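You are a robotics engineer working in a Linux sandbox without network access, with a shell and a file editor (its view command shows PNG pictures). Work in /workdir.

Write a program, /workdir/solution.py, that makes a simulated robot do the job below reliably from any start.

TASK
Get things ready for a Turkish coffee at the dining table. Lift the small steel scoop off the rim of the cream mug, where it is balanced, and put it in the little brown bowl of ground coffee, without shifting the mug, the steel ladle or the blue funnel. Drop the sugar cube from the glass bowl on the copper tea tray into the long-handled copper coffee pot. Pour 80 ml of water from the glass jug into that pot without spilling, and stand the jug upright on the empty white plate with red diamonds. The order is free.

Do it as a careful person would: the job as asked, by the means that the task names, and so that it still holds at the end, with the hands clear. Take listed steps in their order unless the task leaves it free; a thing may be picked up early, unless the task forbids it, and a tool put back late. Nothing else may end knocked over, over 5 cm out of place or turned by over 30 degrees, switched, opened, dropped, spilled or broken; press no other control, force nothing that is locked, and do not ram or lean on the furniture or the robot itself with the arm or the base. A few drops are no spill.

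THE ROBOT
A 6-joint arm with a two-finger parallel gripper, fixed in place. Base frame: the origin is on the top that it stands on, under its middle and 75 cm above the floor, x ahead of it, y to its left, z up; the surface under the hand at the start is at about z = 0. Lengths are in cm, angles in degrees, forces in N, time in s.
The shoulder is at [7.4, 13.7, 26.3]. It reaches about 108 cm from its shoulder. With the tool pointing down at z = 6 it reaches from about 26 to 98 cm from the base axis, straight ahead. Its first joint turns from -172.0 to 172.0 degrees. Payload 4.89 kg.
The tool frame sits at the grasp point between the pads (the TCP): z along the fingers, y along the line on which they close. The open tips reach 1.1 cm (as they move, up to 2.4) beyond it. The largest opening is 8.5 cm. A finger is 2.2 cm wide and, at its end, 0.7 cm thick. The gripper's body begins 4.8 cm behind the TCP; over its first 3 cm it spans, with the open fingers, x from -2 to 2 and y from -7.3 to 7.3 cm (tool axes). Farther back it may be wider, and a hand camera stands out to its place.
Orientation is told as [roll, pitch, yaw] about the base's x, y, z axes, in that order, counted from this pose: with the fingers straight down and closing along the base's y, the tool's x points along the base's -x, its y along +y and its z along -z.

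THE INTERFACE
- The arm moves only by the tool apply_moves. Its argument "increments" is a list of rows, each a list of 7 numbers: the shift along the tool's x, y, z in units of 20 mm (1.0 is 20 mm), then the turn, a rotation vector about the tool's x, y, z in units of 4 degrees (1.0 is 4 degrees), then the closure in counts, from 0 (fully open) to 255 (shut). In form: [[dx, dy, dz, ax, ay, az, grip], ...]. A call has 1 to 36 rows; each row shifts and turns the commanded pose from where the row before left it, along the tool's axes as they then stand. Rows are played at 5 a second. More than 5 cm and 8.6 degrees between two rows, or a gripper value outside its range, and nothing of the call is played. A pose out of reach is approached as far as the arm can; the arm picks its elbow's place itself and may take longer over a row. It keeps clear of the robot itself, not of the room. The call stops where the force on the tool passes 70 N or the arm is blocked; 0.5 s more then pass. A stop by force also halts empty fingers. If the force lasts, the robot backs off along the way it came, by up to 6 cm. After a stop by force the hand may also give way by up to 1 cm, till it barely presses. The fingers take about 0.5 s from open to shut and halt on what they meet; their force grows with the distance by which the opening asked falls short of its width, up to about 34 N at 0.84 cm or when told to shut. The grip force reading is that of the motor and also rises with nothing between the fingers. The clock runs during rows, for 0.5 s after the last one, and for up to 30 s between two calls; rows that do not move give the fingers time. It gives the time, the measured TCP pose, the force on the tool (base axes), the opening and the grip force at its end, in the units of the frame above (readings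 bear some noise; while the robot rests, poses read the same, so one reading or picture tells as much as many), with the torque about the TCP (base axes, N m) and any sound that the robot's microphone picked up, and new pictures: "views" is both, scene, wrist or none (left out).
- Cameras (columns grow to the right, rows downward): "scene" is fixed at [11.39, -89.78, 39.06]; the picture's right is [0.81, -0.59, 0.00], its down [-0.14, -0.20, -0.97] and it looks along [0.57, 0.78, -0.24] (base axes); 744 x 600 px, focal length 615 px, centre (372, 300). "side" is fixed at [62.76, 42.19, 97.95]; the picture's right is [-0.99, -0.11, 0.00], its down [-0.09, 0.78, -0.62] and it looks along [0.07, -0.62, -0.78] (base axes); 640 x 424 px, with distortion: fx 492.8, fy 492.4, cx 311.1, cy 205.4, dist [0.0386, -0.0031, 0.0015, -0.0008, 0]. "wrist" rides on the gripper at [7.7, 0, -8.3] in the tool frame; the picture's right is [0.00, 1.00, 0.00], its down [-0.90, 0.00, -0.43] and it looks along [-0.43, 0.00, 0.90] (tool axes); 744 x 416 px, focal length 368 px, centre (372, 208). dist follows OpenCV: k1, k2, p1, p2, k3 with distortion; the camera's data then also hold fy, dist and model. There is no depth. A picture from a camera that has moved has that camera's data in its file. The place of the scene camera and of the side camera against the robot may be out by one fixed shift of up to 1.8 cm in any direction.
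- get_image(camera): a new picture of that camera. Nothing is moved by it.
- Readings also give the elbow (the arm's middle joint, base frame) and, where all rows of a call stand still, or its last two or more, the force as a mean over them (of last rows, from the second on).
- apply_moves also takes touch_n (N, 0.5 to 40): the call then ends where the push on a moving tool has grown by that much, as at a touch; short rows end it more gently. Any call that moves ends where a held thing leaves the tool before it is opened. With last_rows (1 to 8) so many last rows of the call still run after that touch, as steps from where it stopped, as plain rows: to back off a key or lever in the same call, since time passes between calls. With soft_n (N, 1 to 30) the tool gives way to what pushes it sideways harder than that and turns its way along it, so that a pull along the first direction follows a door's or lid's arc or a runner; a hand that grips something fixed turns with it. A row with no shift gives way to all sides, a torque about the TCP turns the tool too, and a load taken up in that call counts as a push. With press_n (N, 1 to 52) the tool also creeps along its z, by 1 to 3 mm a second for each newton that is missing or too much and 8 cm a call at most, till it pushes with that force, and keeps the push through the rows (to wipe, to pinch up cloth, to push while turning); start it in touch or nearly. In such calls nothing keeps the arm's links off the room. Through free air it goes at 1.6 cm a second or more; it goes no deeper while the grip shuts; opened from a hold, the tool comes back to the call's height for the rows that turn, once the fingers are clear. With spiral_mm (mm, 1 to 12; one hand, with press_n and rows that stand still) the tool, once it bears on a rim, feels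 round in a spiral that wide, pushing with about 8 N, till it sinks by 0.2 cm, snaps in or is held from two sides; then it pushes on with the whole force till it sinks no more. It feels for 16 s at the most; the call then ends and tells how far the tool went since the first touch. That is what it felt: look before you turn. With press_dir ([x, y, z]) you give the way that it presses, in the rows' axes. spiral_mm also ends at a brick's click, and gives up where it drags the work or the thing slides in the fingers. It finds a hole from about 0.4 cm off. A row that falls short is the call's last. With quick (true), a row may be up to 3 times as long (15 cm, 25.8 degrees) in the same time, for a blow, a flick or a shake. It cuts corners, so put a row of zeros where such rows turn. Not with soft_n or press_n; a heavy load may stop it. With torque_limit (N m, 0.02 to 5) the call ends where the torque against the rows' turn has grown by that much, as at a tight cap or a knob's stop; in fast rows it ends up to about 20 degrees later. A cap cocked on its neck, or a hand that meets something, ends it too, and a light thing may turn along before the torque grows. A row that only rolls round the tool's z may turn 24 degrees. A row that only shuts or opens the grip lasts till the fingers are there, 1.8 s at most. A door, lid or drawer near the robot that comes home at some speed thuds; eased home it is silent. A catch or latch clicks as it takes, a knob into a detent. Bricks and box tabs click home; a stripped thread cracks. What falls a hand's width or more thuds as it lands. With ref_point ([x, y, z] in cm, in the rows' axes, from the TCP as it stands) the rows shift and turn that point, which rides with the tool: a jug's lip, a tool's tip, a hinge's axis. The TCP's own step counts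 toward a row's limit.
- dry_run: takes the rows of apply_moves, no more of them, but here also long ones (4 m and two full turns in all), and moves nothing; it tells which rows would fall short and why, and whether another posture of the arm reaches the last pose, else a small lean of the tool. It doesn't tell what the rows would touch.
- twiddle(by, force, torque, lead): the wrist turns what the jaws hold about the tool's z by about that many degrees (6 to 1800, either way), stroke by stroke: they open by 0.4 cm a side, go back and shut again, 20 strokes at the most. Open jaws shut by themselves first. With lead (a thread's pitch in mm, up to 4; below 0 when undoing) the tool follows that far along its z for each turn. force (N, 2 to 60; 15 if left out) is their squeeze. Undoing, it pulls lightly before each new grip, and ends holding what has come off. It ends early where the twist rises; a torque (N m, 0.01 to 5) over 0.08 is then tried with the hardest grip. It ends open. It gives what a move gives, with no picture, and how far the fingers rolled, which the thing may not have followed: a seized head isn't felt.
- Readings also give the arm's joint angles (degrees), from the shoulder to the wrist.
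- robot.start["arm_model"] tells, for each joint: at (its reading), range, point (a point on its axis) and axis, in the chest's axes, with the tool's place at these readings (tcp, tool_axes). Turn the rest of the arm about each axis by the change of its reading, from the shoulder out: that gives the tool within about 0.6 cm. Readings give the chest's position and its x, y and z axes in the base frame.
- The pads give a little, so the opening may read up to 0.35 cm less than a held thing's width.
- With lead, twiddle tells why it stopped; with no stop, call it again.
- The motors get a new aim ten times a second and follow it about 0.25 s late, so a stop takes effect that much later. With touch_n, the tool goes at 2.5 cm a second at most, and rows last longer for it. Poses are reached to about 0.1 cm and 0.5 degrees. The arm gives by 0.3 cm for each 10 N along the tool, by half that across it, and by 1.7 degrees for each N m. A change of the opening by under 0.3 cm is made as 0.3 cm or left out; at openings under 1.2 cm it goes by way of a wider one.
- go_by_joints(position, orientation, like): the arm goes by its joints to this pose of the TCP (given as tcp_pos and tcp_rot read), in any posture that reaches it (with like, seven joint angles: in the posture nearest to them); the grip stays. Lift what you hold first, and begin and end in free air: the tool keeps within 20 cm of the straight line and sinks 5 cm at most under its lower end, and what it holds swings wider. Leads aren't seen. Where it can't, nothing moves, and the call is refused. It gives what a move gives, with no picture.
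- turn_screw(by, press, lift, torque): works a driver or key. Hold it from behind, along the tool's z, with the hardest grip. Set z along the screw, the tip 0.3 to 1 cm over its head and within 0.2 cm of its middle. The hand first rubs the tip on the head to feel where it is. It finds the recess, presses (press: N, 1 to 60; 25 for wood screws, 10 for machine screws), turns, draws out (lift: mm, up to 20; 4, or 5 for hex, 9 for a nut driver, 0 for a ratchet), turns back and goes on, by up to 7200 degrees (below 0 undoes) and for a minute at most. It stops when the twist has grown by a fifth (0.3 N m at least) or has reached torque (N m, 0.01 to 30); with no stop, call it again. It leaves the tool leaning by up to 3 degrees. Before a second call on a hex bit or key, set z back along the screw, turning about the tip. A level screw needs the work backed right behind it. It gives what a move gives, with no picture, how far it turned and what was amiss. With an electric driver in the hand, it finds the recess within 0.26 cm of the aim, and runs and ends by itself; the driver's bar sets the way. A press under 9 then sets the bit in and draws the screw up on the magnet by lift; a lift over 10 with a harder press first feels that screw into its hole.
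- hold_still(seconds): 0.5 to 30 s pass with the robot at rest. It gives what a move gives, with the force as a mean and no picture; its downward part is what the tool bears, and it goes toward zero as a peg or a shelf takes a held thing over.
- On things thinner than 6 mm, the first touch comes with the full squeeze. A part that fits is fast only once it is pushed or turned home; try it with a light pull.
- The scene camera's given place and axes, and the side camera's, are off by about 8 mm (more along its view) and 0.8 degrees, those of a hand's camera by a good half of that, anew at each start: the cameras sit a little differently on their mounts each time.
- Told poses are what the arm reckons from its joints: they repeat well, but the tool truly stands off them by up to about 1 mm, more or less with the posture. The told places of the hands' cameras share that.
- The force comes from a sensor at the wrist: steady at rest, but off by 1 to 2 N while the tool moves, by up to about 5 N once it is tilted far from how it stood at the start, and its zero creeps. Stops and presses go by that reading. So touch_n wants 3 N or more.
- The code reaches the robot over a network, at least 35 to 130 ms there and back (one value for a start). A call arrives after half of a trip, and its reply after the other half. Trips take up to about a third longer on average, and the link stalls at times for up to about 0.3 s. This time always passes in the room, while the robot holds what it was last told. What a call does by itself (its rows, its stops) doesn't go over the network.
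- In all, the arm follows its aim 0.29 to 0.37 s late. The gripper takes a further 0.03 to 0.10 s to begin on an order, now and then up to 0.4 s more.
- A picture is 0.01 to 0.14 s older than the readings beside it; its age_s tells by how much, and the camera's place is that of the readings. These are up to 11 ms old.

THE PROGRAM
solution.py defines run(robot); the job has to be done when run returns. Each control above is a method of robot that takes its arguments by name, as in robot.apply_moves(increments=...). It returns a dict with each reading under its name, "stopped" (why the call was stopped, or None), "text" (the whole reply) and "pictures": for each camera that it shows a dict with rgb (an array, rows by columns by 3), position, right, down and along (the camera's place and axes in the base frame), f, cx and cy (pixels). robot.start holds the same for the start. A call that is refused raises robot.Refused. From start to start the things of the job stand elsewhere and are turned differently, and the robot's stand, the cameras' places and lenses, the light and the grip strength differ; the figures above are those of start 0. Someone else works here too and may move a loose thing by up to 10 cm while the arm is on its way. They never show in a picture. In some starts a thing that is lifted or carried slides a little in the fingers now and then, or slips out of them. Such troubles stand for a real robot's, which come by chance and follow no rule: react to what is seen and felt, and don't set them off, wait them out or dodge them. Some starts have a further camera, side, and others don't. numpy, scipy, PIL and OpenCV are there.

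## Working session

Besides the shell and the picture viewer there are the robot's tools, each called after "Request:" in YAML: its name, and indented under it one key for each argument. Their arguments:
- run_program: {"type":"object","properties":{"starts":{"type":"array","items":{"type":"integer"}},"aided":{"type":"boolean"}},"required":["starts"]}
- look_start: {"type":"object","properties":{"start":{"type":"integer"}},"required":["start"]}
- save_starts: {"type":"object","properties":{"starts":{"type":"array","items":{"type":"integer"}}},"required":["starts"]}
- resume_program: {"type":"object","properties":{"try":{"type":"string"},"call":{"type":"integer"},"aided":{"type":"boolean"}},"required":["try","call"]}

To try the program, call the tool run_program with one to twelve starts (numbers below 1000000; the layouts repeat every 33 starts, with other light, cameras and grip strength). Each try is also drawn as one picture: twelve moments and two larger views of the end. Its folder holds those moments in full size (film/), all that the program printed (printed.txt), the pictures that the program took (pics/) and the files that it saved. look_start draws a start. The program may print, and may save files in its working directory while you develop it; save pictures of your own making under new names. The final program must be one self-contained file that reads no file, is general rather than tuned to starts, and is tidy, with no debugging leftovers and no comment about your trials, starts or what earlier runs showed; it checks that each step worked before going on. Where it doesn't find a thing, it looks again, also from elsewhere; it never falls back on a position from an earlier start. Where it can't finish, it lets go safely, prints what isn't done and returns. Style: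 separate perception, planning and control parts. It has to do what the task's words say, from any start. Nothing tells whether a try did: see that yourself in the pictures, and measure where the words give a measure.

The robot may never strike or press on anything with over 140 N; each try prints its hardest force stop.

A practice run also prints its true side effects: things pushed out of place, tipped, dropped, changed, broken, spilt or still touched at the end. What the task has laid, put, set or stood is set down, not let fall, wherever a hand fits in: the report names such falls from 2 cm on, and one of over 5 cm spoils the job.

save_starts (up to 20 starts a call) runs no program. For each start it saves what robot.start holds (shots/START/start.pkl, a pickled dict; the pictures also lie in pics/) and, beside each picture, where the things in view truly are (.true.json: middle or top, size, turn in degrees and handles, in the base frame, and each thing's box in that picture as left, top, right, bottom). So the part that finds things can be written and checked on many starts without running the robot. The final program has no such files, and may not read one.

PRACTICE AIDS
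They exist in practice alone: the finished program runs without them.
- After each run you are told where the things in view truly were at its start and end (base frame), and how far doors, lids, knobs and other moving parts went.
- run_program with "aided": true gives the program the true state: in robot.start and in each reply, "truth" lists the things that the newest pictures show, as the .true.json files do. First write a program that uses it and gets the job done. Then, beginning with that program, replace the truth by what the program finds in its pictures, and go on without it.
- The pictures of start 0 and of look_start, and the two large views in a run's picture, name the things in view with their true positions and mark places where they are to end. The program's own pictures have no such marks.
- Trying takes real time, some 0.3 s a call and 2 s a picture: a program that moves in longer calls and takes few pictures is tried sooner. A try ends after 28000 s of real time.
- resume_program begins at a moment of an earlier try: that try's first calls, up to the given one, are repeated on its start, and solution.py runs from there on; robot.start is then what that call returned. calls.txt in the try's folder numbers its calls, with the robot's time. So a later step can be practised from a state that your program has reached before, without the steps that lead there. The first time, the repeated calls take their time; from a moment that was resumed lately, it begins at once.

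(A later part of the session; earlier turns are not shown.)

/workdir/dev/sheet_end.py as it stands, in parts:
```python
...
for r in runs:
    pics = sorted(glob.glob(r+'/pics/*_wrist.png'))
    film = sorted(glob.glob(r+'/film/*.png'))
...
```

```bash
cd /workdir && cp solution.py dev/final_v3.py && cat > /tmp/sheet.py <<'E'
import glob, sys, cv2, numpy as np
rows=[]
for d in sorted(glob.glob('runs/%s_start*'%sys.argv[1])):
    w=sorted(glob.glob(d+'/pics/*_wrist.png'))
    f=sorted(glob.glob(d+'/film/*'))
    ims=[cv2.imread(w[-8]),cv2.imread(w[-1]),cv2.imread(f[-1])]
    ims=[cv2.resize(i,(int(i.shape[1]*180/i.shape[0]),180)) for i in ims]
    r=np.hstack(ims); r=cv2.resize(r,(880,180))
    cv2.putText(r,d[-3:],(5,20),0,0.7,(0,255,255),2)
    rows.append(r)
while len(rows)%2: rows.append(rows[0]*0)
h=len(rows)//2
cv2.imwrite('v/a.png',np.hstack([np.vstack(rows[:h]),np.vstack(rows[h:])]))
E
python3 /tmp/sheet.py 033; cat src/36_gauge.py; cat src/70_job.py
```

```text
def water_line(view, tint, foot, radius, heights, half_angle):
    """Height and clearness of the step from the water's blue to the dry wall, on a vessel's far side."""
    angles = bearing(foot - view.pose.p) + np.linspace(-half_angle, half_angle, 41)
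    wall = foot + radius[:, None, None] * heading(angles) + heights[:, None, None] * UP
    step = heights[1] - heights[0]
    rises = np.sort(gaussian_filter1d(view.sample(tint, wall), 0.15 / step, axis=0, order=1) / step, axis=1)
    rise = rises[:, 8:-8].mean(1)
    return heights[0] + step * crest(rise, int(np.argmax(rise))), float(rise.max())


def jug_level(views, jug):
    """The height of the water in the jug from slanting views into its mouth, or None."""
    heights = np.arange(1.5, 12, 0.02)
    radius = np.interp(heights, JUG_PROFILE[:, 1], JUG_PROFILE[:, 0]) - 0.35
    lines = [water_line(view, view.warmth, jug.p, radius, heights, 50) for view in views]
    levels = [level for level, clearness in lines if clearness > 0.08]
    return float(np.mean(levels)) if levels and np.ptp(levels) < 1.0 else None


def pot_foot(view, pot):
    """The pot's foot as exactly as the thin copper line of its far rim tells it."""
    feet = lifted(grid(pot.p, 0.4, 0.02), pot.p[2])
    arc = heading(bearing(pot.p - view.pose.p) + np.linspace(-80, 80, 41))
    inner, rim, outer = (view.sample(view.redness, feet.reshape(-1, 1, 3) + radius * arc + POT_HEIGHT * UP)
                         for radius in (3.2, 3.45, 3.7))
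    ridge = np.clip(rim - (inner + outer) / 2, -0.1, 0.3).mean(1).reshape(feet.shape[:2])
    return feet[0, 0] + np.r_[summit(ridge) * 0.02, 0]


def seen_again(image, earlier, view, shift, z):
    """An image of an earlier view, laid over this view so that a level of the pot, shifted since, coincides."""
    rows, columns = np.indices(image.shape)
    return earlier.sample(image, view.hit(np.dstack([columns, rows]), z) - shift)


def pot_water(view, pot, earlier, pot_earlier):
    """The water in the pot, from what has turned blue since an earlier view from the same side; None if nothing has."""
    foot = pot_foot(view, pot)
    tint = view.warmth - seen_again(earlier.warmth, earlier, view, foot - pot_foot(earlier, pot_earlier), 2.0)
    heights = np.arange(POT_INSIDE[0, 1], POT_INSIDE[-1, 1], 0.02)
    radius = np.interp(heights, POT_INSIDE[:, 1], POT_INSIDE[:, 0])
    level, clearness = water_line(view, tint, foot, radius, heights, 36)
    volumes = cumulative_trapezoid(np.pi * radius ** 2, heights, initial=0)
    return float(np.interp(level, heights, volumes)) if clearness > 0.05 else None


# ======================================================================================================================
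# The job
# ======================================================================================================================

TRAVEL_HEIGHT = 26.0
SURVEYS = [(66, (27, 9, -9, -27, -45)), (54, (-70, -50, -32, -14, 4, 22, 40, 60))]      # radius, azimuths
# The height of what the camera aims at, and the camera's height over it.
CLOSE_LOOKS = {"jug": (15, 24), "pot": (7, 24), "scoop": (10, 22), "cube": (2, 24), "bowl": (2, 26), "plate": (2, 32),
               "tray": (2, 40)}
PEEK_SLANTS = {"pot": 37, "plate": 42}
ALL_SIDES = range(0, 360, 15)
MOVED_AT_MOST = 13.0
HELD_WIDTHS = {"jug": (0.39, 1.0), "cube": (1.35, 2.4), "scoop": (0.25, 1.4)}
RIM_WIDTH = 0.15            # a jug that has slid far hangs by its thin rim


class Scout:
    """Takes the hand's camera round the table and keeps the planner's places up to date."""

    def __init__(self, arm, planner):
        self.arm, self.planner, self.places = arm, planner, planner.places
        self.mount = upright(np.zeros(3))
        self.overview, self.closeups = [], []

    def travel(self, goal):
        """Takes the arm to a posture or a tool pose."""
        posture = self.arm.kin.joints(goal) if isinstance(goal, Pose) else goal
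        if posture is None:
            raise Trouble("a pose is out of reach")
        height, pace = (CARRY_HEIGHT, STEADY) if len(self.planner.load) else (TRAVEL_HEIGHT, BRISK)
        self.arm.move(self.planner.route(self.arm.posture, posture, height), pace)

    def view(self):
        return View(self.arm.picture(), self.mount)

    def look(self, name, near, aside=0.0, twist=0.0):
        """A view from above a thing's place, or from so far to its side."""
        low, high = CLOSE_LOOKS[name]
        target = at_height(near, low)
        eye = target + high * UP + aside * heading(bearing(near - self.arm.kin.base) + 90)
        like = self.arm.posture
        like[5] -= twist * np.sign(like[5])
        self.travel(self.planner.view(like, eye, target))
        return self.view()

    def survey(self, radius, azimuths):
        self.overview = []
        for azimuth in azimuths:
            posture = self.planner.survey(self.arm.posture, azimuth, radius)
            if posture is not None:
                self.travel(posture)
                self.overview.append(self.view())

    def calibrate(self):
        """Surveys the table and finds the camera's true mount from that and from a few lower, rolled views."""
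        self.survey(*SURVEYS[0])
        near = (self.candidates("bowl") + [np.array([65.0, 0, 0])])[0]
        views = [self.look("tray", near, aside, twist) for aside, twist in ((-8, 0), (8, 100), (0, 100))]
        self.mount = calibrate_mount(self.overview + views)

    def candidates(self, name):
        """Places where the newest survey makes a thing likely, the likeliest first."""
        found = sightings({"scoop": "mug", "cube": "tray"}.get(name, name), self.overview,
                          at_height(self.arm.kin.base, 0) + [55, 0, 0], 70, 0.25)
        return [foot for evidence, foot in found if evidence > max(0.15, 0.3 * found[0][0])]

    def leads(self, name):
        if name in self.places:
            yield self.places[name].p
        else:
            yield from self.candidates(name)
        for survey in SURVEYS:
            self.survey(*survey)
            yield from self.candidates(name)

    def inspect(self, name, near):
        """A thing's pose from close views about a lead, or None."""
        on_plate = name == "jug" and "plate" in self.places and apart(near, self.places["plate"].p) < 4
        floor = PLATE_FLOOR if on_plate else 0
        near = at_height(near, floor)
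        for _ in range(2):
            top = self.look(name, near)
            pose = locate(name, [top], near, MOVED_AT_MOST)
            if pose is None:
                return None
            off, near = apart(pose.p, near), at_height(pose.p, floor)
            if off < 4:
                break
        if name in ("plate", "tray", "bowl"):
            return pose
        self.closeups = [top] + [self.look(name, near, aside) for aside in ((10, -10) if name == "jug" else (10,))]
        return locate(name, self.closeups, near, 3)

    def find(self, name):
        """Looks for a thing where it was, and then all over the table."""
        for near in self.leads(name):
            pose = self.inspect(name, near)
            if pose is not None:
                self.places[name] = pose
                if name == "scoop" and on_mug(pose):
                    self.places["mug"] = pose.then(SCOOP_ON_MUG.inverse())
                return pose
        raise Trouble(f"the {name} is nowhere to be seen")

    def peek(self, name, pinch, like, sides=ALL_SIDES):
        """With the jug in the hand, finds the pot or the plate anew. Gives the view that shows it."""
        radius, height = ROUND_THINGS[name][:2]
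        last = self.places[name].p
        leads = [last] + [last + 8 * heading(angle) for angle in (0, 120, 240)]
        for _ in range(6):
            if not leads:
                break
            lead = leads.pop(0)
            self.travel(self.planner.peek(like, pinch, lead + height * UP, radius, PEEK_SLANTS[name], sides))
            view = self.view()
            free = past_jug(view, self.arm.pose.then(pinch.inverse()))
            pose = confirm(name, free, self.places[name]) or locate(name, [free], last, MOVED_AT_MOST)
            if pose is not None:
                self.places[name] = pose
                if apart(pose.p, lead) < 2:
                    return view
                leads.insert(0, pose.p)
        raise Trouble(f"the {name} can't be seen past the jug")


@dataclass
class Hold:
    """A thing in the fingers: where it came from, the tool in its frame as gripped, and its handle's angle there."""
    name: str
    origin: Pose
    gripped: Pose
    handle: float = 0.0
    slide: float = 0.0
    lean: float = 0.0

    @property
    def pinch(self):
        """The tool in the thing's frame now."""
        return slid(self.slide, self.lean).inverse().then(self.gripped)

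    @property
    def balls(self):
        shape = {"jug": jug_balls(self.handle), "cube": CUBE_BALLS, "scoop": SCOOP_BALLS}[self.name]
        return moved(shape, self.pinch.inverse())


class Job:
    ATTEMPTS = 9

    def __init__(self, robot):
        kinematics = Kinematics(robot.start)
        self.places = {}
        self.arm = Arm(robot, kinematics)
        self.planner = Planner(kinematics, self.places)
        self.scout = Scout(self.arm, self.planner)
        self.hold = None
        self.spout = None
        self.empty_pot = None       # a view of the pot before the first water, and its place then
        self.last_pulse = None      # the tilts of a pour that has yet to be measured
        self.water = 0.0

    def run(self):
        steps = [("look round the table", self.look_round), ("pour the water into the pot", self.pour_water),
                 ("stand the jug on the plate", self.stand_jug), ("drop the sugar cube into the pot", self.drop_cube),
                 ("put the scoop into the bowl", self.put_scoop)]
        undone = [f"{name} ({trouble})" for name, step in steps if (trouble := self.attempt(step))]
        print("Not done: " + "; ".join(undone) if undone else f"All done, with {self.water:.0f} ml in the pot.")

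    def attempt(self, step):
        """Tries a step a few times. Gives the last trouble if it never works."""
        for _ in range(self.ATTEMPTS):
            try:
                return step()
            except Exception as trouble:    # whatever it is, the hand has to let go safely
                last = str(trouble) if isinstance(trouble, Trouble) else repr(trouble)
                print(f"Trouble: {last}")
                self.let_go()
        return last

    # What the steps share

    def holding(self):
        return self.arm.width > (RIM_WIDTH if self.hold.name == "jug" else HELD_WIDTHS[self.hold.name][0])

    def view(self):
        """A view past what is in the hand."""
        view = self.scout.view()
        return self.follow_jug(view) if self.hold and self.hold.name == "jug" else view

    def sight(self, name, tool):
        """Goes to a tool pose near a thing. Tells whether the thing is still there, and refines its place."""
        self.scout.travel(tool)
        pose = confirm(name, self.view(), self.places[name])
        self.places[name] = pose or self.places[name]
        return pose is not None

    def reach(self, name, pinch, away):
        """Brings the open hand that far away from its pinch on a thing. Gives the tool's pose for the pinch."""
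        if not self.sight(name, self.places[name].then(pinch).shifted(away)):
            raise Trouble(f"the {name} is no longer where it was")
        return self.places[name].then(pinch)

    def shut_on(self, hold, opening):
        self.arm.grip(opening)
        least, most = HELD_WIDTHS[hold.name]
        if not least < self.arm.width < most:
            raise Trouble(f"the fingers missed the {hold.name}")
        self.hold, self.planner.load, self.arm.widths = hold, hold.balls, (least, most)
        del self.places[hold.name]

    def carry(self, name, plan, height):
        """Brings the held thing this high over the pose that the plan gives in another thing's frame."""
        for _ in range(3):
            rest = plan()
            if self.sight(name, self.places[name].then(rest).then(self.hold.pinch).shifted(height * UP)):
                return self.places[name].then(rest)
            if self.hold.name == "jug":
                self.scout.peek(name, self.hold.pinch, self.arm.posture)
            else:
                self.scout.find(name)
        raise Trouble(f"the {name} is no longer where it was")

    def set_down(self, pose):
        """Lowers the held thing to about this pose. Tells whether it came to rest."""
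        doubt, force = (1.2 + 0.25 * self.hold.slide, 4.5) if self.hold.name == "jug" else (0.9, 1.8)
        return self.arm.lower(pose.then(self.hold.pinch), doubt, force)

    def release(self, opening, rise):
        """Opens the fingers a little and draws them up and away."""
        self.hold, self.planner.load, self.arm.widths = None, NO_BALLS, ANY_WIDTH
        self.arm.grip(max(opening, self.arm.opening))
        self.arm.straight(self.arm.pose.shifted(rise * UP), GENTLE)
        self.arm.grip(OPEN)

    def put_back(self):
        """Sets the held thing down where it came from or, if the arm can't get there, on what is under it."""
        hold = self.hold
        if hold.name == "jug" and self.arm.width < HELD_WIDTHS["jug"][0]:
            hold.slide, hold.lean = max(hold.slide, 4.3), 9.0
            self.planner.load = hold.balls
        self.arm.widths = (self.arm.width / 2, OPEN)
        with suppress(Trouble):
            self.view()
        with suppress(Trouble):
            self.arm.straight(self.arm.pose.shifted(hold.slide * UP))
            self.scout.travel(hold.origin.then(hold.pinch).shifted(JUG_LIFT * UP))
            self.view()
        if apart(self.arm.pose.p, hold.origin.then(hold.pinch).p) > 2 or not self.set_down(hold.origin):
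            self.arm.feel(Pose(at_height(self.arm.pose.p, 2), self.arm.pose.R), 6)

    def let_go(self):
        """Puts back what is still in the fingers and takes the hand up."""
        hold = self.hold
        if hold:
            if self.holding() and self.arm.pose.p[2] > hold.origin.then(hold.gripped).p[2] + 0.5:
                with suppress(Trouble):
                    self.put_back()
            left = self.arm.pose.then(hold.pinch.inverse())
            self.places[hold.name] = upright(at_height(left.p, 0), left.yaw + hold.handle)
        with suppress(Trouble):
            self.release(3.2, max(0.0, 21 - self.arm.pose.p[2]))

    def look_round(self):
        self.scout.calibrate()
        for name in ("mill", "bowl", "tray"):
            found = self.scout.candidates(name)
            if found:
                self.places[name] = upright(found[0])
        for name in ("scoop", "pot", "plate"):
            self.scout.find(name)

    # The jug

    def take_jug(self, to_pour):
        for name in ("pot", "plate") if to_pour else ("plate",):
            if name not in self.places:
                self.scout.find(name)
        place = self.scout.find("jug")
        if to_pour and self.spout is None:
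            level = jug_level(self.scout.closeups[1:], place)
            if level is None:
                raise Trouble("the water in the jug can't be seen")
            self.spout = Spout(level)
        pinch, handle = self.planner.jug_grasp(to_pour)
        from_handle = upright(np.zeros(3), -handle)
        self.arm.opening = 3.5
        tool = self.reach("jug", from_handle.then(pinch), JUG_LIFT * UP)
        self.arm.straight(tool.shifted(JUG_LIFT * UP))
        if self.arm.feel(tool, 6):
            raise Trouble("the fingers met something on their way into the jug")
        self.shut_on(Hold("jug", self.places["jug"].then(from_handle), pinch, handle), SHUT)
        self.arm.straight(tool.shifted(JUG_LIFT * UP), GENTLE)

    def follow_jug(self, view):
        """Keeps track of the jug's slides in the fingers. Gives the view without the jug."""
        hold, tool = self.hold, self.arm.pose
        seen = jug_slide(view, tool.then(hold.gripped.inverse()), hold.slide - 0.6)
        if seen is None:
            raise Trouble("the jug isn't in the fingers as it should be")
        if seen[0] > hold.slide + 0.35:
            hold.slide, hold.lean = seen
            self.planner.load = hold.balls
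        return past_jug(view, tool.then(hold.pinch.inverse()))

    def pour_water(self):
        self.take_jug(to_pour=True)
        for _ in range(5):
            course = self.planner.pour_course(self.hold.pinch, self.hold.handle)[1]
            if course is None:
                raise Trouble("there is no room to tilt the jug over the pot")
            self.gauge_pot(self.arm.kin.joints(self.pouring(course, 0)))
            wanted = WATER_WANTED - self.water
            if wanted < 4.5:
                return
            self.check_slide()
            self.tip(course, self.spout.pulse(wanted if wanted < 45 else 0.62 * wanted))
        raise Trouble("too little water has reached the pot")

    def check_slide(self):
        if self.hold.slide > 1.15:
            raise Trouble("the jug has slid too far in the fingers to pour from it")

    def gauge_pot(self, like):
        """Finds the pot past the jug, always from the same side, and measures the water in it."""
        if self.empty_pot is None:
            view = self.scout.peek("pot", self.hold.pinch, like)
            self.empty_pot = view, self.places["pot"]
        else:
            earlier, place = self.empty_pot
            view = self.scout.peek("pot", self.hold.pinch, like, [bearing(place.p - earlier.pose.p)])
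            if self.last_pulse is not None:
                water = max(self.water, pot_water(view, self.places["pot"], earlier, place) or 0)
                self.spout.learn(self.last_pulse, water - self.water)
                self.water, self.last_pulse = water, None
        self.follow_jug(view)

    def pouring(self, course, tilt):
        return pouring(self.places["pot"].p, course, tilt).then(self.hold.pinch)

    def tip(self, course, tilts):
        """Tilts the jug over the pot up to the first of these tilts, goes through them row by row, and rights it."""
        if tilts.max() > POUR_TILTS[-1]:
            raise Trouble("the jug would have to be tilted too far")
        self.scout.travel(self.pouring(course, 0))
        try:
            self.arm.move(lambda t: self.pouring(course, tilts[0] * t), STEADY)
            self.view()
            self.check_slide()
            self.last_pulse = tilts
            self.arm.move_rows([self.pouring(course, tilt) for tilt in tilts[1:]])
        finally:
            tilt = np.degrees(np.arccos(np.clip(self.arm.pose.then(self.hold.pinch.inverse()).R[2, 2], -1, 1)))
            self.arm.move(lambda t: self.pouring(course, tilt * (1 - t)), STEADY)

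    def stand_jug(self):
        if self.hold is None:
            self.take_jug(to_pour=False)
        hold = self.hold
        jug = self.carry("plate", lambda: self.planner.cheapest([self.planner.standing(hold.pinch, hold.handle)],
                                                                "the plate"), JUG_LIFT)
        if not self.set_down(jug):
            raise Trouble("the jug doesn't come to rest on the plate")
        self.places["jug"] = jug.then(upright(np.zeros(3), hold.handle))
        self.release(3.5, JUG_LIFT)
        if locate("jug", [self.scout.look("jug", jug.p)], jug.p, 2.5) is None:
            raise Trouble("the jug doesn't stand in the middle of the plate")

    # The sugar cube

    def sweetened(self):
        pot = self.scout.find("pot")
        return cube_in_pot(self.scout.closeups[0], pot)

    def straddle_cube(self, tool):
        """With a finger on each side of the cube, feels for what it lies on."""
        if not self.arm.feel(tool.shifted(-1 * UP), 4) or self.arm.pose.p[2] > tool.p[2] + 0.7:
            raise Trouble("the fingers didn't reach the floor beside the cube")
        self.arm.straight(self.arm.pose.shifted(0.15 * UP), GENTLE)

    def take_cube(self):
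        """Pinches the cube low down. In its bowl, the fingers get that deep only once it is moved to the middle."""
        self.scout.find("tray")
        self.places.setdefault("cube", self.places["tray"])
        middle = sugar_bowl_round(self.scout.find("cube"), self.scout.closeups)
        self.arm.opening = 2.9
        tool = self.reach("cube", self.planner.cube_grasp(self.arm.posture), 7 * UP)
        self.arm.straight(tool.shifted(2 * UP))
        self.straddle_cube(tool)
        if middle is not None:
            inward = at_height(middle - self.places["cube"].p, 0)
            self.arm.grip(1.2)
            self.arm.straight(self.arm.pose.shifted(inward + 0.2 * UP), GENTLE)
            self.arm.grip(2.4)
            self.straddle_cube(tool.shifted(inward))
        self.shut_on(Hold("cube", self.arm.pose.then(CUBE_PINCH.inverse()), CUBE_PINCH), 1.2)
        self.arm.straight(self.arm.pose.shifted(11 * UP))

    def drop_cube(self):
        if self.sweetened():
            return
        self.take_cube()
        tool = self.carry("pot", lambda: self.planner.cube_drop(self.arm.posture), 8).then(CUBE_PINCH)
        self.arm.straight(tool.shifted(3 * UP))
        if self.arm.feel(tool, 4):
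            raise Trouble("the fingers met the pot")
        self.release(2.3, 8)
        if not self.sweetened():
            raise Trouble("the sugar cube isn't seen in the pot")

    # The scoop

    def scoop_laid(self):
        scoop, bowl = self.places.get("scoop"), self.places.get("bowl")
        if bowl is None or (scoop is not None and on_mug(scoop)):
            return False
        return scoop_in_bowl(self.scout.look("bowl", bowl.p), bowl)

    def put_scoop(self):
        if self.scoop_laid():
            return
        self.scout.find("bowl")
        self.scout.find("scoop")
        pinch = self.planner.scoop_grasp()
        back = -self.places["scoop"].then(pinch).R[:, 2]
        self.arm.opening = 3.0
        tool = self.reach("scoop", pinch, 8 * back)
        self.arm.straight(tool.shifted(3 * back))
        if self.arm.feel(tool, 4):
            raise Trouble("the fingers met something beside the scoop")
        self.shut_on(Hold("scoop", self.places["scoop"], pinch), SHUT)
        self.arm.straight(tool.shifted(3 * UP), GENTLE)
        self.arm.straight(self.arm.pose.shifted(4 * back))
        scoop = self.carry("bowl", lambda: self.planner.scoop_rest(self.arm.posture, pinch), 2.5)
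        if not self.set_down(scoop):
            raise Trouble("the scoop doesn't come to rest in the bowl")
        self.release(2.5, 9)
        if not self.scoop_laid():
            raise Trouble("the scoop doesn't lie in the bowl")


def run(robot):
    Job(robot).run()
```

View /workdir/v/a.png

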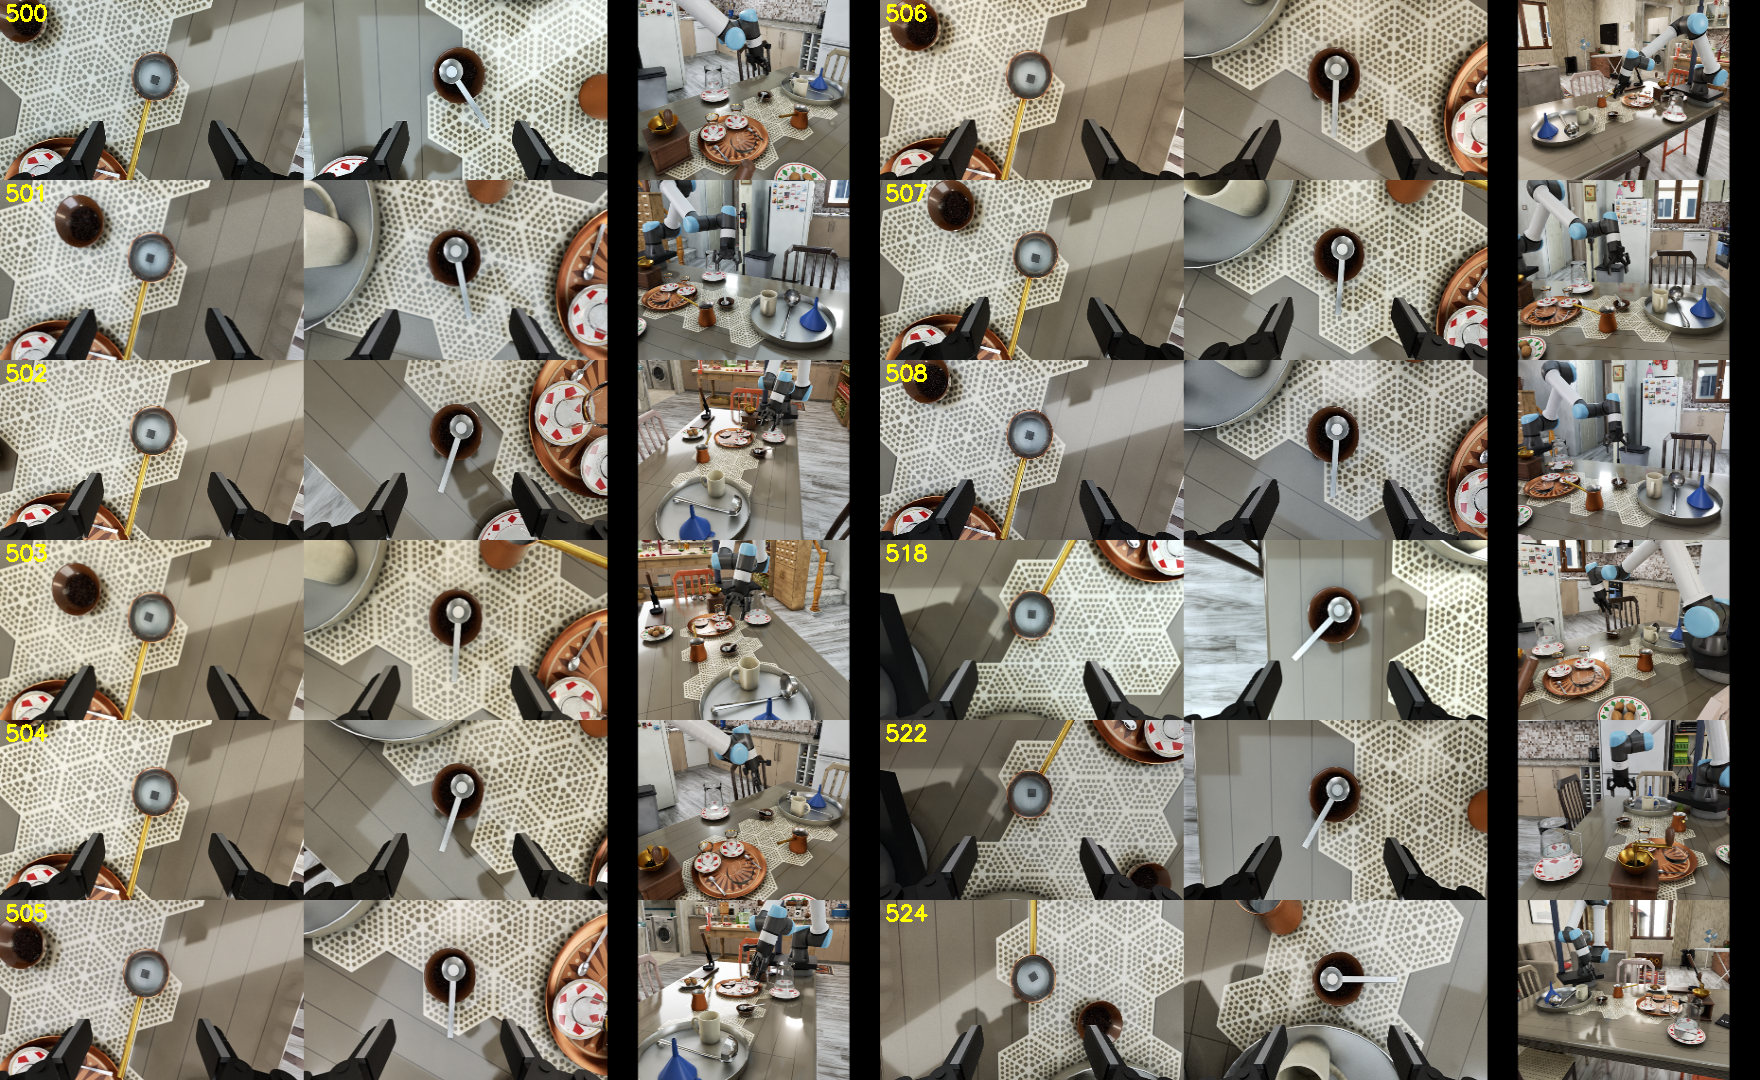

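```bash
cd /workdir && grep -n "class Spout" -A62 src/50_plan.py; cat dev/logs.py; cat dev/load.py | head -40; ls dev; sed -n 40,80p runs/033_start507/calls.txt | cut -c1-200
```

```text
290:class Spout:
291-    """Tells how much a brisk tilt of the jug pours, and learns from what it did pour.
292-
293-    Water runs over the lip as over a weir, once the tilt passes an onset that rises as the jug empties. Slow water
294-    clings to the wall and spills, so the jug is tipped quickly, held briefly and tipped back.
295-    """
296-    ML_PER_DEGREE, FLOW = 26.5, 0.045
297-
298-    def __init__(self, level):
299-        self.onset = 65.06 - 3.68 * (level - 7.3)
300-
301-    def outflow(self, tilts, onset):
302-        """What a sequence of tilts, one a row, pours."""
303-        poured, tick = 0.0, 0.02
304-        for tilt in np.interp(np.arange(0, len(tilts), tick * ROWS_A_SECOND), np.arange(len(tilts)), tilts):
305-            poured += tick * self.FLOW * max(0.0, self.ML_PER_DEGREE * (tilt - onset) - poured) ** 1.5
306-        return poured
307-
308-    def pulse(self, amount):
309-        """The tilts, one a row, that pour this amount."""
310-        held = int(np.clip(amount / 8, 1, 7))
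311-
312-        def tilts(peak):
313-            return peak - np.array([11, 9.5, 6, 2] + [0] * held + [2.5, 7, 11.5, 14])
314-
315-        peak = brentq(lambda peak: self.outflow(tilts(peak), self.onset) - amount, self.onset, self.onset + 10)
316-        return tilts(peak)
317-
318-    def learn(self, tilts, poured):
319-        """Takes note of what a pulse has poured."""
320-        poured = np.clip(poured, 0.5, 200)
321-        onset = brentq(lambda onset: self.outflow(tilts, onset) - poured, tilts.max() - 25, tilts.max())
322-        self.onset = onset + poured / self.ML_PER_DEGREE

def entries(run):
    L = pickle.load(open(f'runs/{run}/log.pkl', 'rb')); W = wrists(run)
    for k, e in enumerate(L):
        e['file'] = W[k + 1] if k + 1 < len(W) else None; e['n'] = k + 1; e['run'] = run
        r = e['reading']; e['tool'] = Pose(np.array(r['tcp_pos'], float), Rotation.from_euler("xyz", r['tcp_rot'], degrees=True).as_matrix() @ TOOL_DOWN)
        e['P'] = {k: Pose(*v) for k, v in e['places'].items()}
    return L
def view_of(e): return View(load(e['file'], e['opening']), Pose(*e['mount']))
def draw(im, view, outline, pose, colour=(0, 255, 0), k=1):
    for u, v in view.pixels(pose.world(outline[:, 0])):
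        if abs(u) < 3000 and abs(v) < 3000: cv2.circle(im, (int(round((u + .5) * k - .5)), int(round((v + .5) * k - .5))), 1, colour, -1)
def sheet(ims, cols, out='v/a.png', labels=None):
    sys.path.insert(0, '.'); from mont import mont; mont(ims, cols, out, 1.0, labels)


import glob, json, pickle, sys, time, os
NOMOUNT = Pose(np.zeros(3), np.eye(3))
def load(f, opening=8.5):
    c = json.load(open(f[:-3] + 'json')); c['opening'] = opening; c['rgb'] = cv2.imread(f)[..., ::-1]; return c
def wrists(run): return sorted(glob.glob(f'runs/{run}/pics/*_wrist.png'))
def layout(n):
    n %= 33
    things = sum([json.load(open(f))['things'] for f in sorted(glob.glob(f'shots/{n}/pics/*.true.json'))], [])
    things = [t for t in things if not (t['name'] == 'meze plate' and any(w['name'] == 'walnut' and apart(w['centre'], t['centre']) < 8 for w in things))]
    return true_places(things)
def show(m): return np.r_[m.p, Rotation.from_matrix(m.R).as_rotvec(degrees=True)].round(2)

def note(*a): print(*a)
def note_miss(*a): pass
def before_pulse(*a): pass
base0.py
cal0.py
crop.py
d1.py
drop.py
dry.py
e1.py
e10.py
e11.py
e2.py
e3.py
e4.py
e5.py
e6.py
e7.py
e8.py
e9.py
ed.py
empty.py
extra.py
fake.py
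film.py
final_v1.py
final_v2.py
final_v3.py
fix.npy
gset.py
load.py
log.py
logs.py
m1.py
mont.py
mount_008_start1.pkl
mount_008_start23.pkl
mount_008_start27.pkl
mount_008_start29.pkl
mount_008_start5.pkl
mount_008_start9.pkl
mount_012_start1.pkl
mount_012_start23.pkl
mount_012_start9.pkl
p1.py
probe.py
sheet_end.py
spoil.py
state.py
tmp_arm.py
truth.py
vol.py
40 118.5 s apply_moves
41 121.1 s apply_moves
42 128.6 s apply_moves
43 128.6 s get_image
44 134.1 s apply_moves
45 138.1 s apply_moves
46 138.2 s get_image
47 143.1 s apply_moves
48 146.8 s apply_moves
49 150.6 s apply_moves
50 150.7 s get_image
51 156.3 s apply_moves
52 160.3 s apply_moves
53 160.4 s get_image
54 164.8 s apply_moves
55 168.8 s apply_moves
56 172.6 s apply_moves
57 172.7 s get_image
58 178.0 s apply_moves
59 182.2 s apply_moves
60 182.3 s get_image
61 186.1 s apply_moves
62 190.1 s apply_moves
63 193.9 s apply_moves
64 193.9 s get_image
65 202.5 s apply_moves
66 202.5 s get_image
67 206.6 s apply_moves
68 207.7 s hold_still
69 208.6 s apply_moves
70 209.6 s apply_moves
71 210.6 s apply_moves
72 211.5 s apply_moves
73 212.5 s apply_moves
74 213.4 s apply_moves
75 214.4 s apply_moves
76 216.4 s apply_moves
77 218.9 s apply_moves
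78 220.5 s apply_moves
79 222.3 s apply_moves
80 222.3 s get_image
```

```bash
cd /workdir && ls runs/033_start507/pics | grep png | tr '\n' ' '; echo; ls runs/033_start524/pics | grep png | tr '\n' ' '; ls runs/033_start524/film
```

```text
000_scene.png 000_side.png 000_wrist.png 002_wrist.png 005_wrist.png 007_wrist.png 010_wrist.png 012_wrist.png 015_wrist.png 019_wrist.png 023_wrist.png 026_wrist.png 028_wrist.png 031_wrist.png 033_wrist.png 036_wrist.png 039_wrist.png 041_wrist.png 044_wrist.png 048_wrist.png 057_wrist.png 061_wrist.png 066_wrist.png 070_wrist.png 075_wrist.png 079_wrist.png 084_wrist.png 087_wrist.png 102_wrist.png 105_wrist.png 107_wrist.png 109_wrist.png 111_wrist.png 114_wrist.png 116_wrist.png 118_wrist.png 131_wrist.png 139_wrist.png 142_wrist.png 144_wrist.png 146_wrist.png 148_wrist.png 152_wrist.png 160_wrist.png 172_wrist.png 
000_scene.png 000_side.png 000_wrist.png 002_wrist.png 005_wrist.png 007_wrist.png 010_wrist.png 012_wrist.png 015_wrist.png 018_wrist.png 021_wrist.png 024_wrist.png 026_wrist.png 029_wrist.png 031_wrist.png 034_wrist.png 037_wrist.png 039_wrist.png 042_wrist.png 045_wrist.png 054_wrist.png 058_wrist.png 064_wrist.png 068_wrist.png 070_wrist.png 076_wrist.png 092_wrist.png 094_wrist.png 096_wrist.png 099_wrist.png 107_wrist.png 111_wrist.png 116_wrist.png 119_wrist.png 134_wrist.png 136_wrist.png 138_wrist.png 140_wrist.png 143_wrist.png 145_wrist.png 147_wrist.png 149_wrist.png 163_wrist.png 170_wrist.png 172_wrist.png 175_wrist.png 177_wrist.png 179_wrist.png 181_wrist.png 190_wrist.png 202_wrist.png 00_0s.png
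01_22s.png
02_51s.png
03_85s.png
04_103s.png
05_134s.png
06_171s.png
07_201s.png
08_245s.png
09_290s.png
10_344s.png
11_398s.png
```

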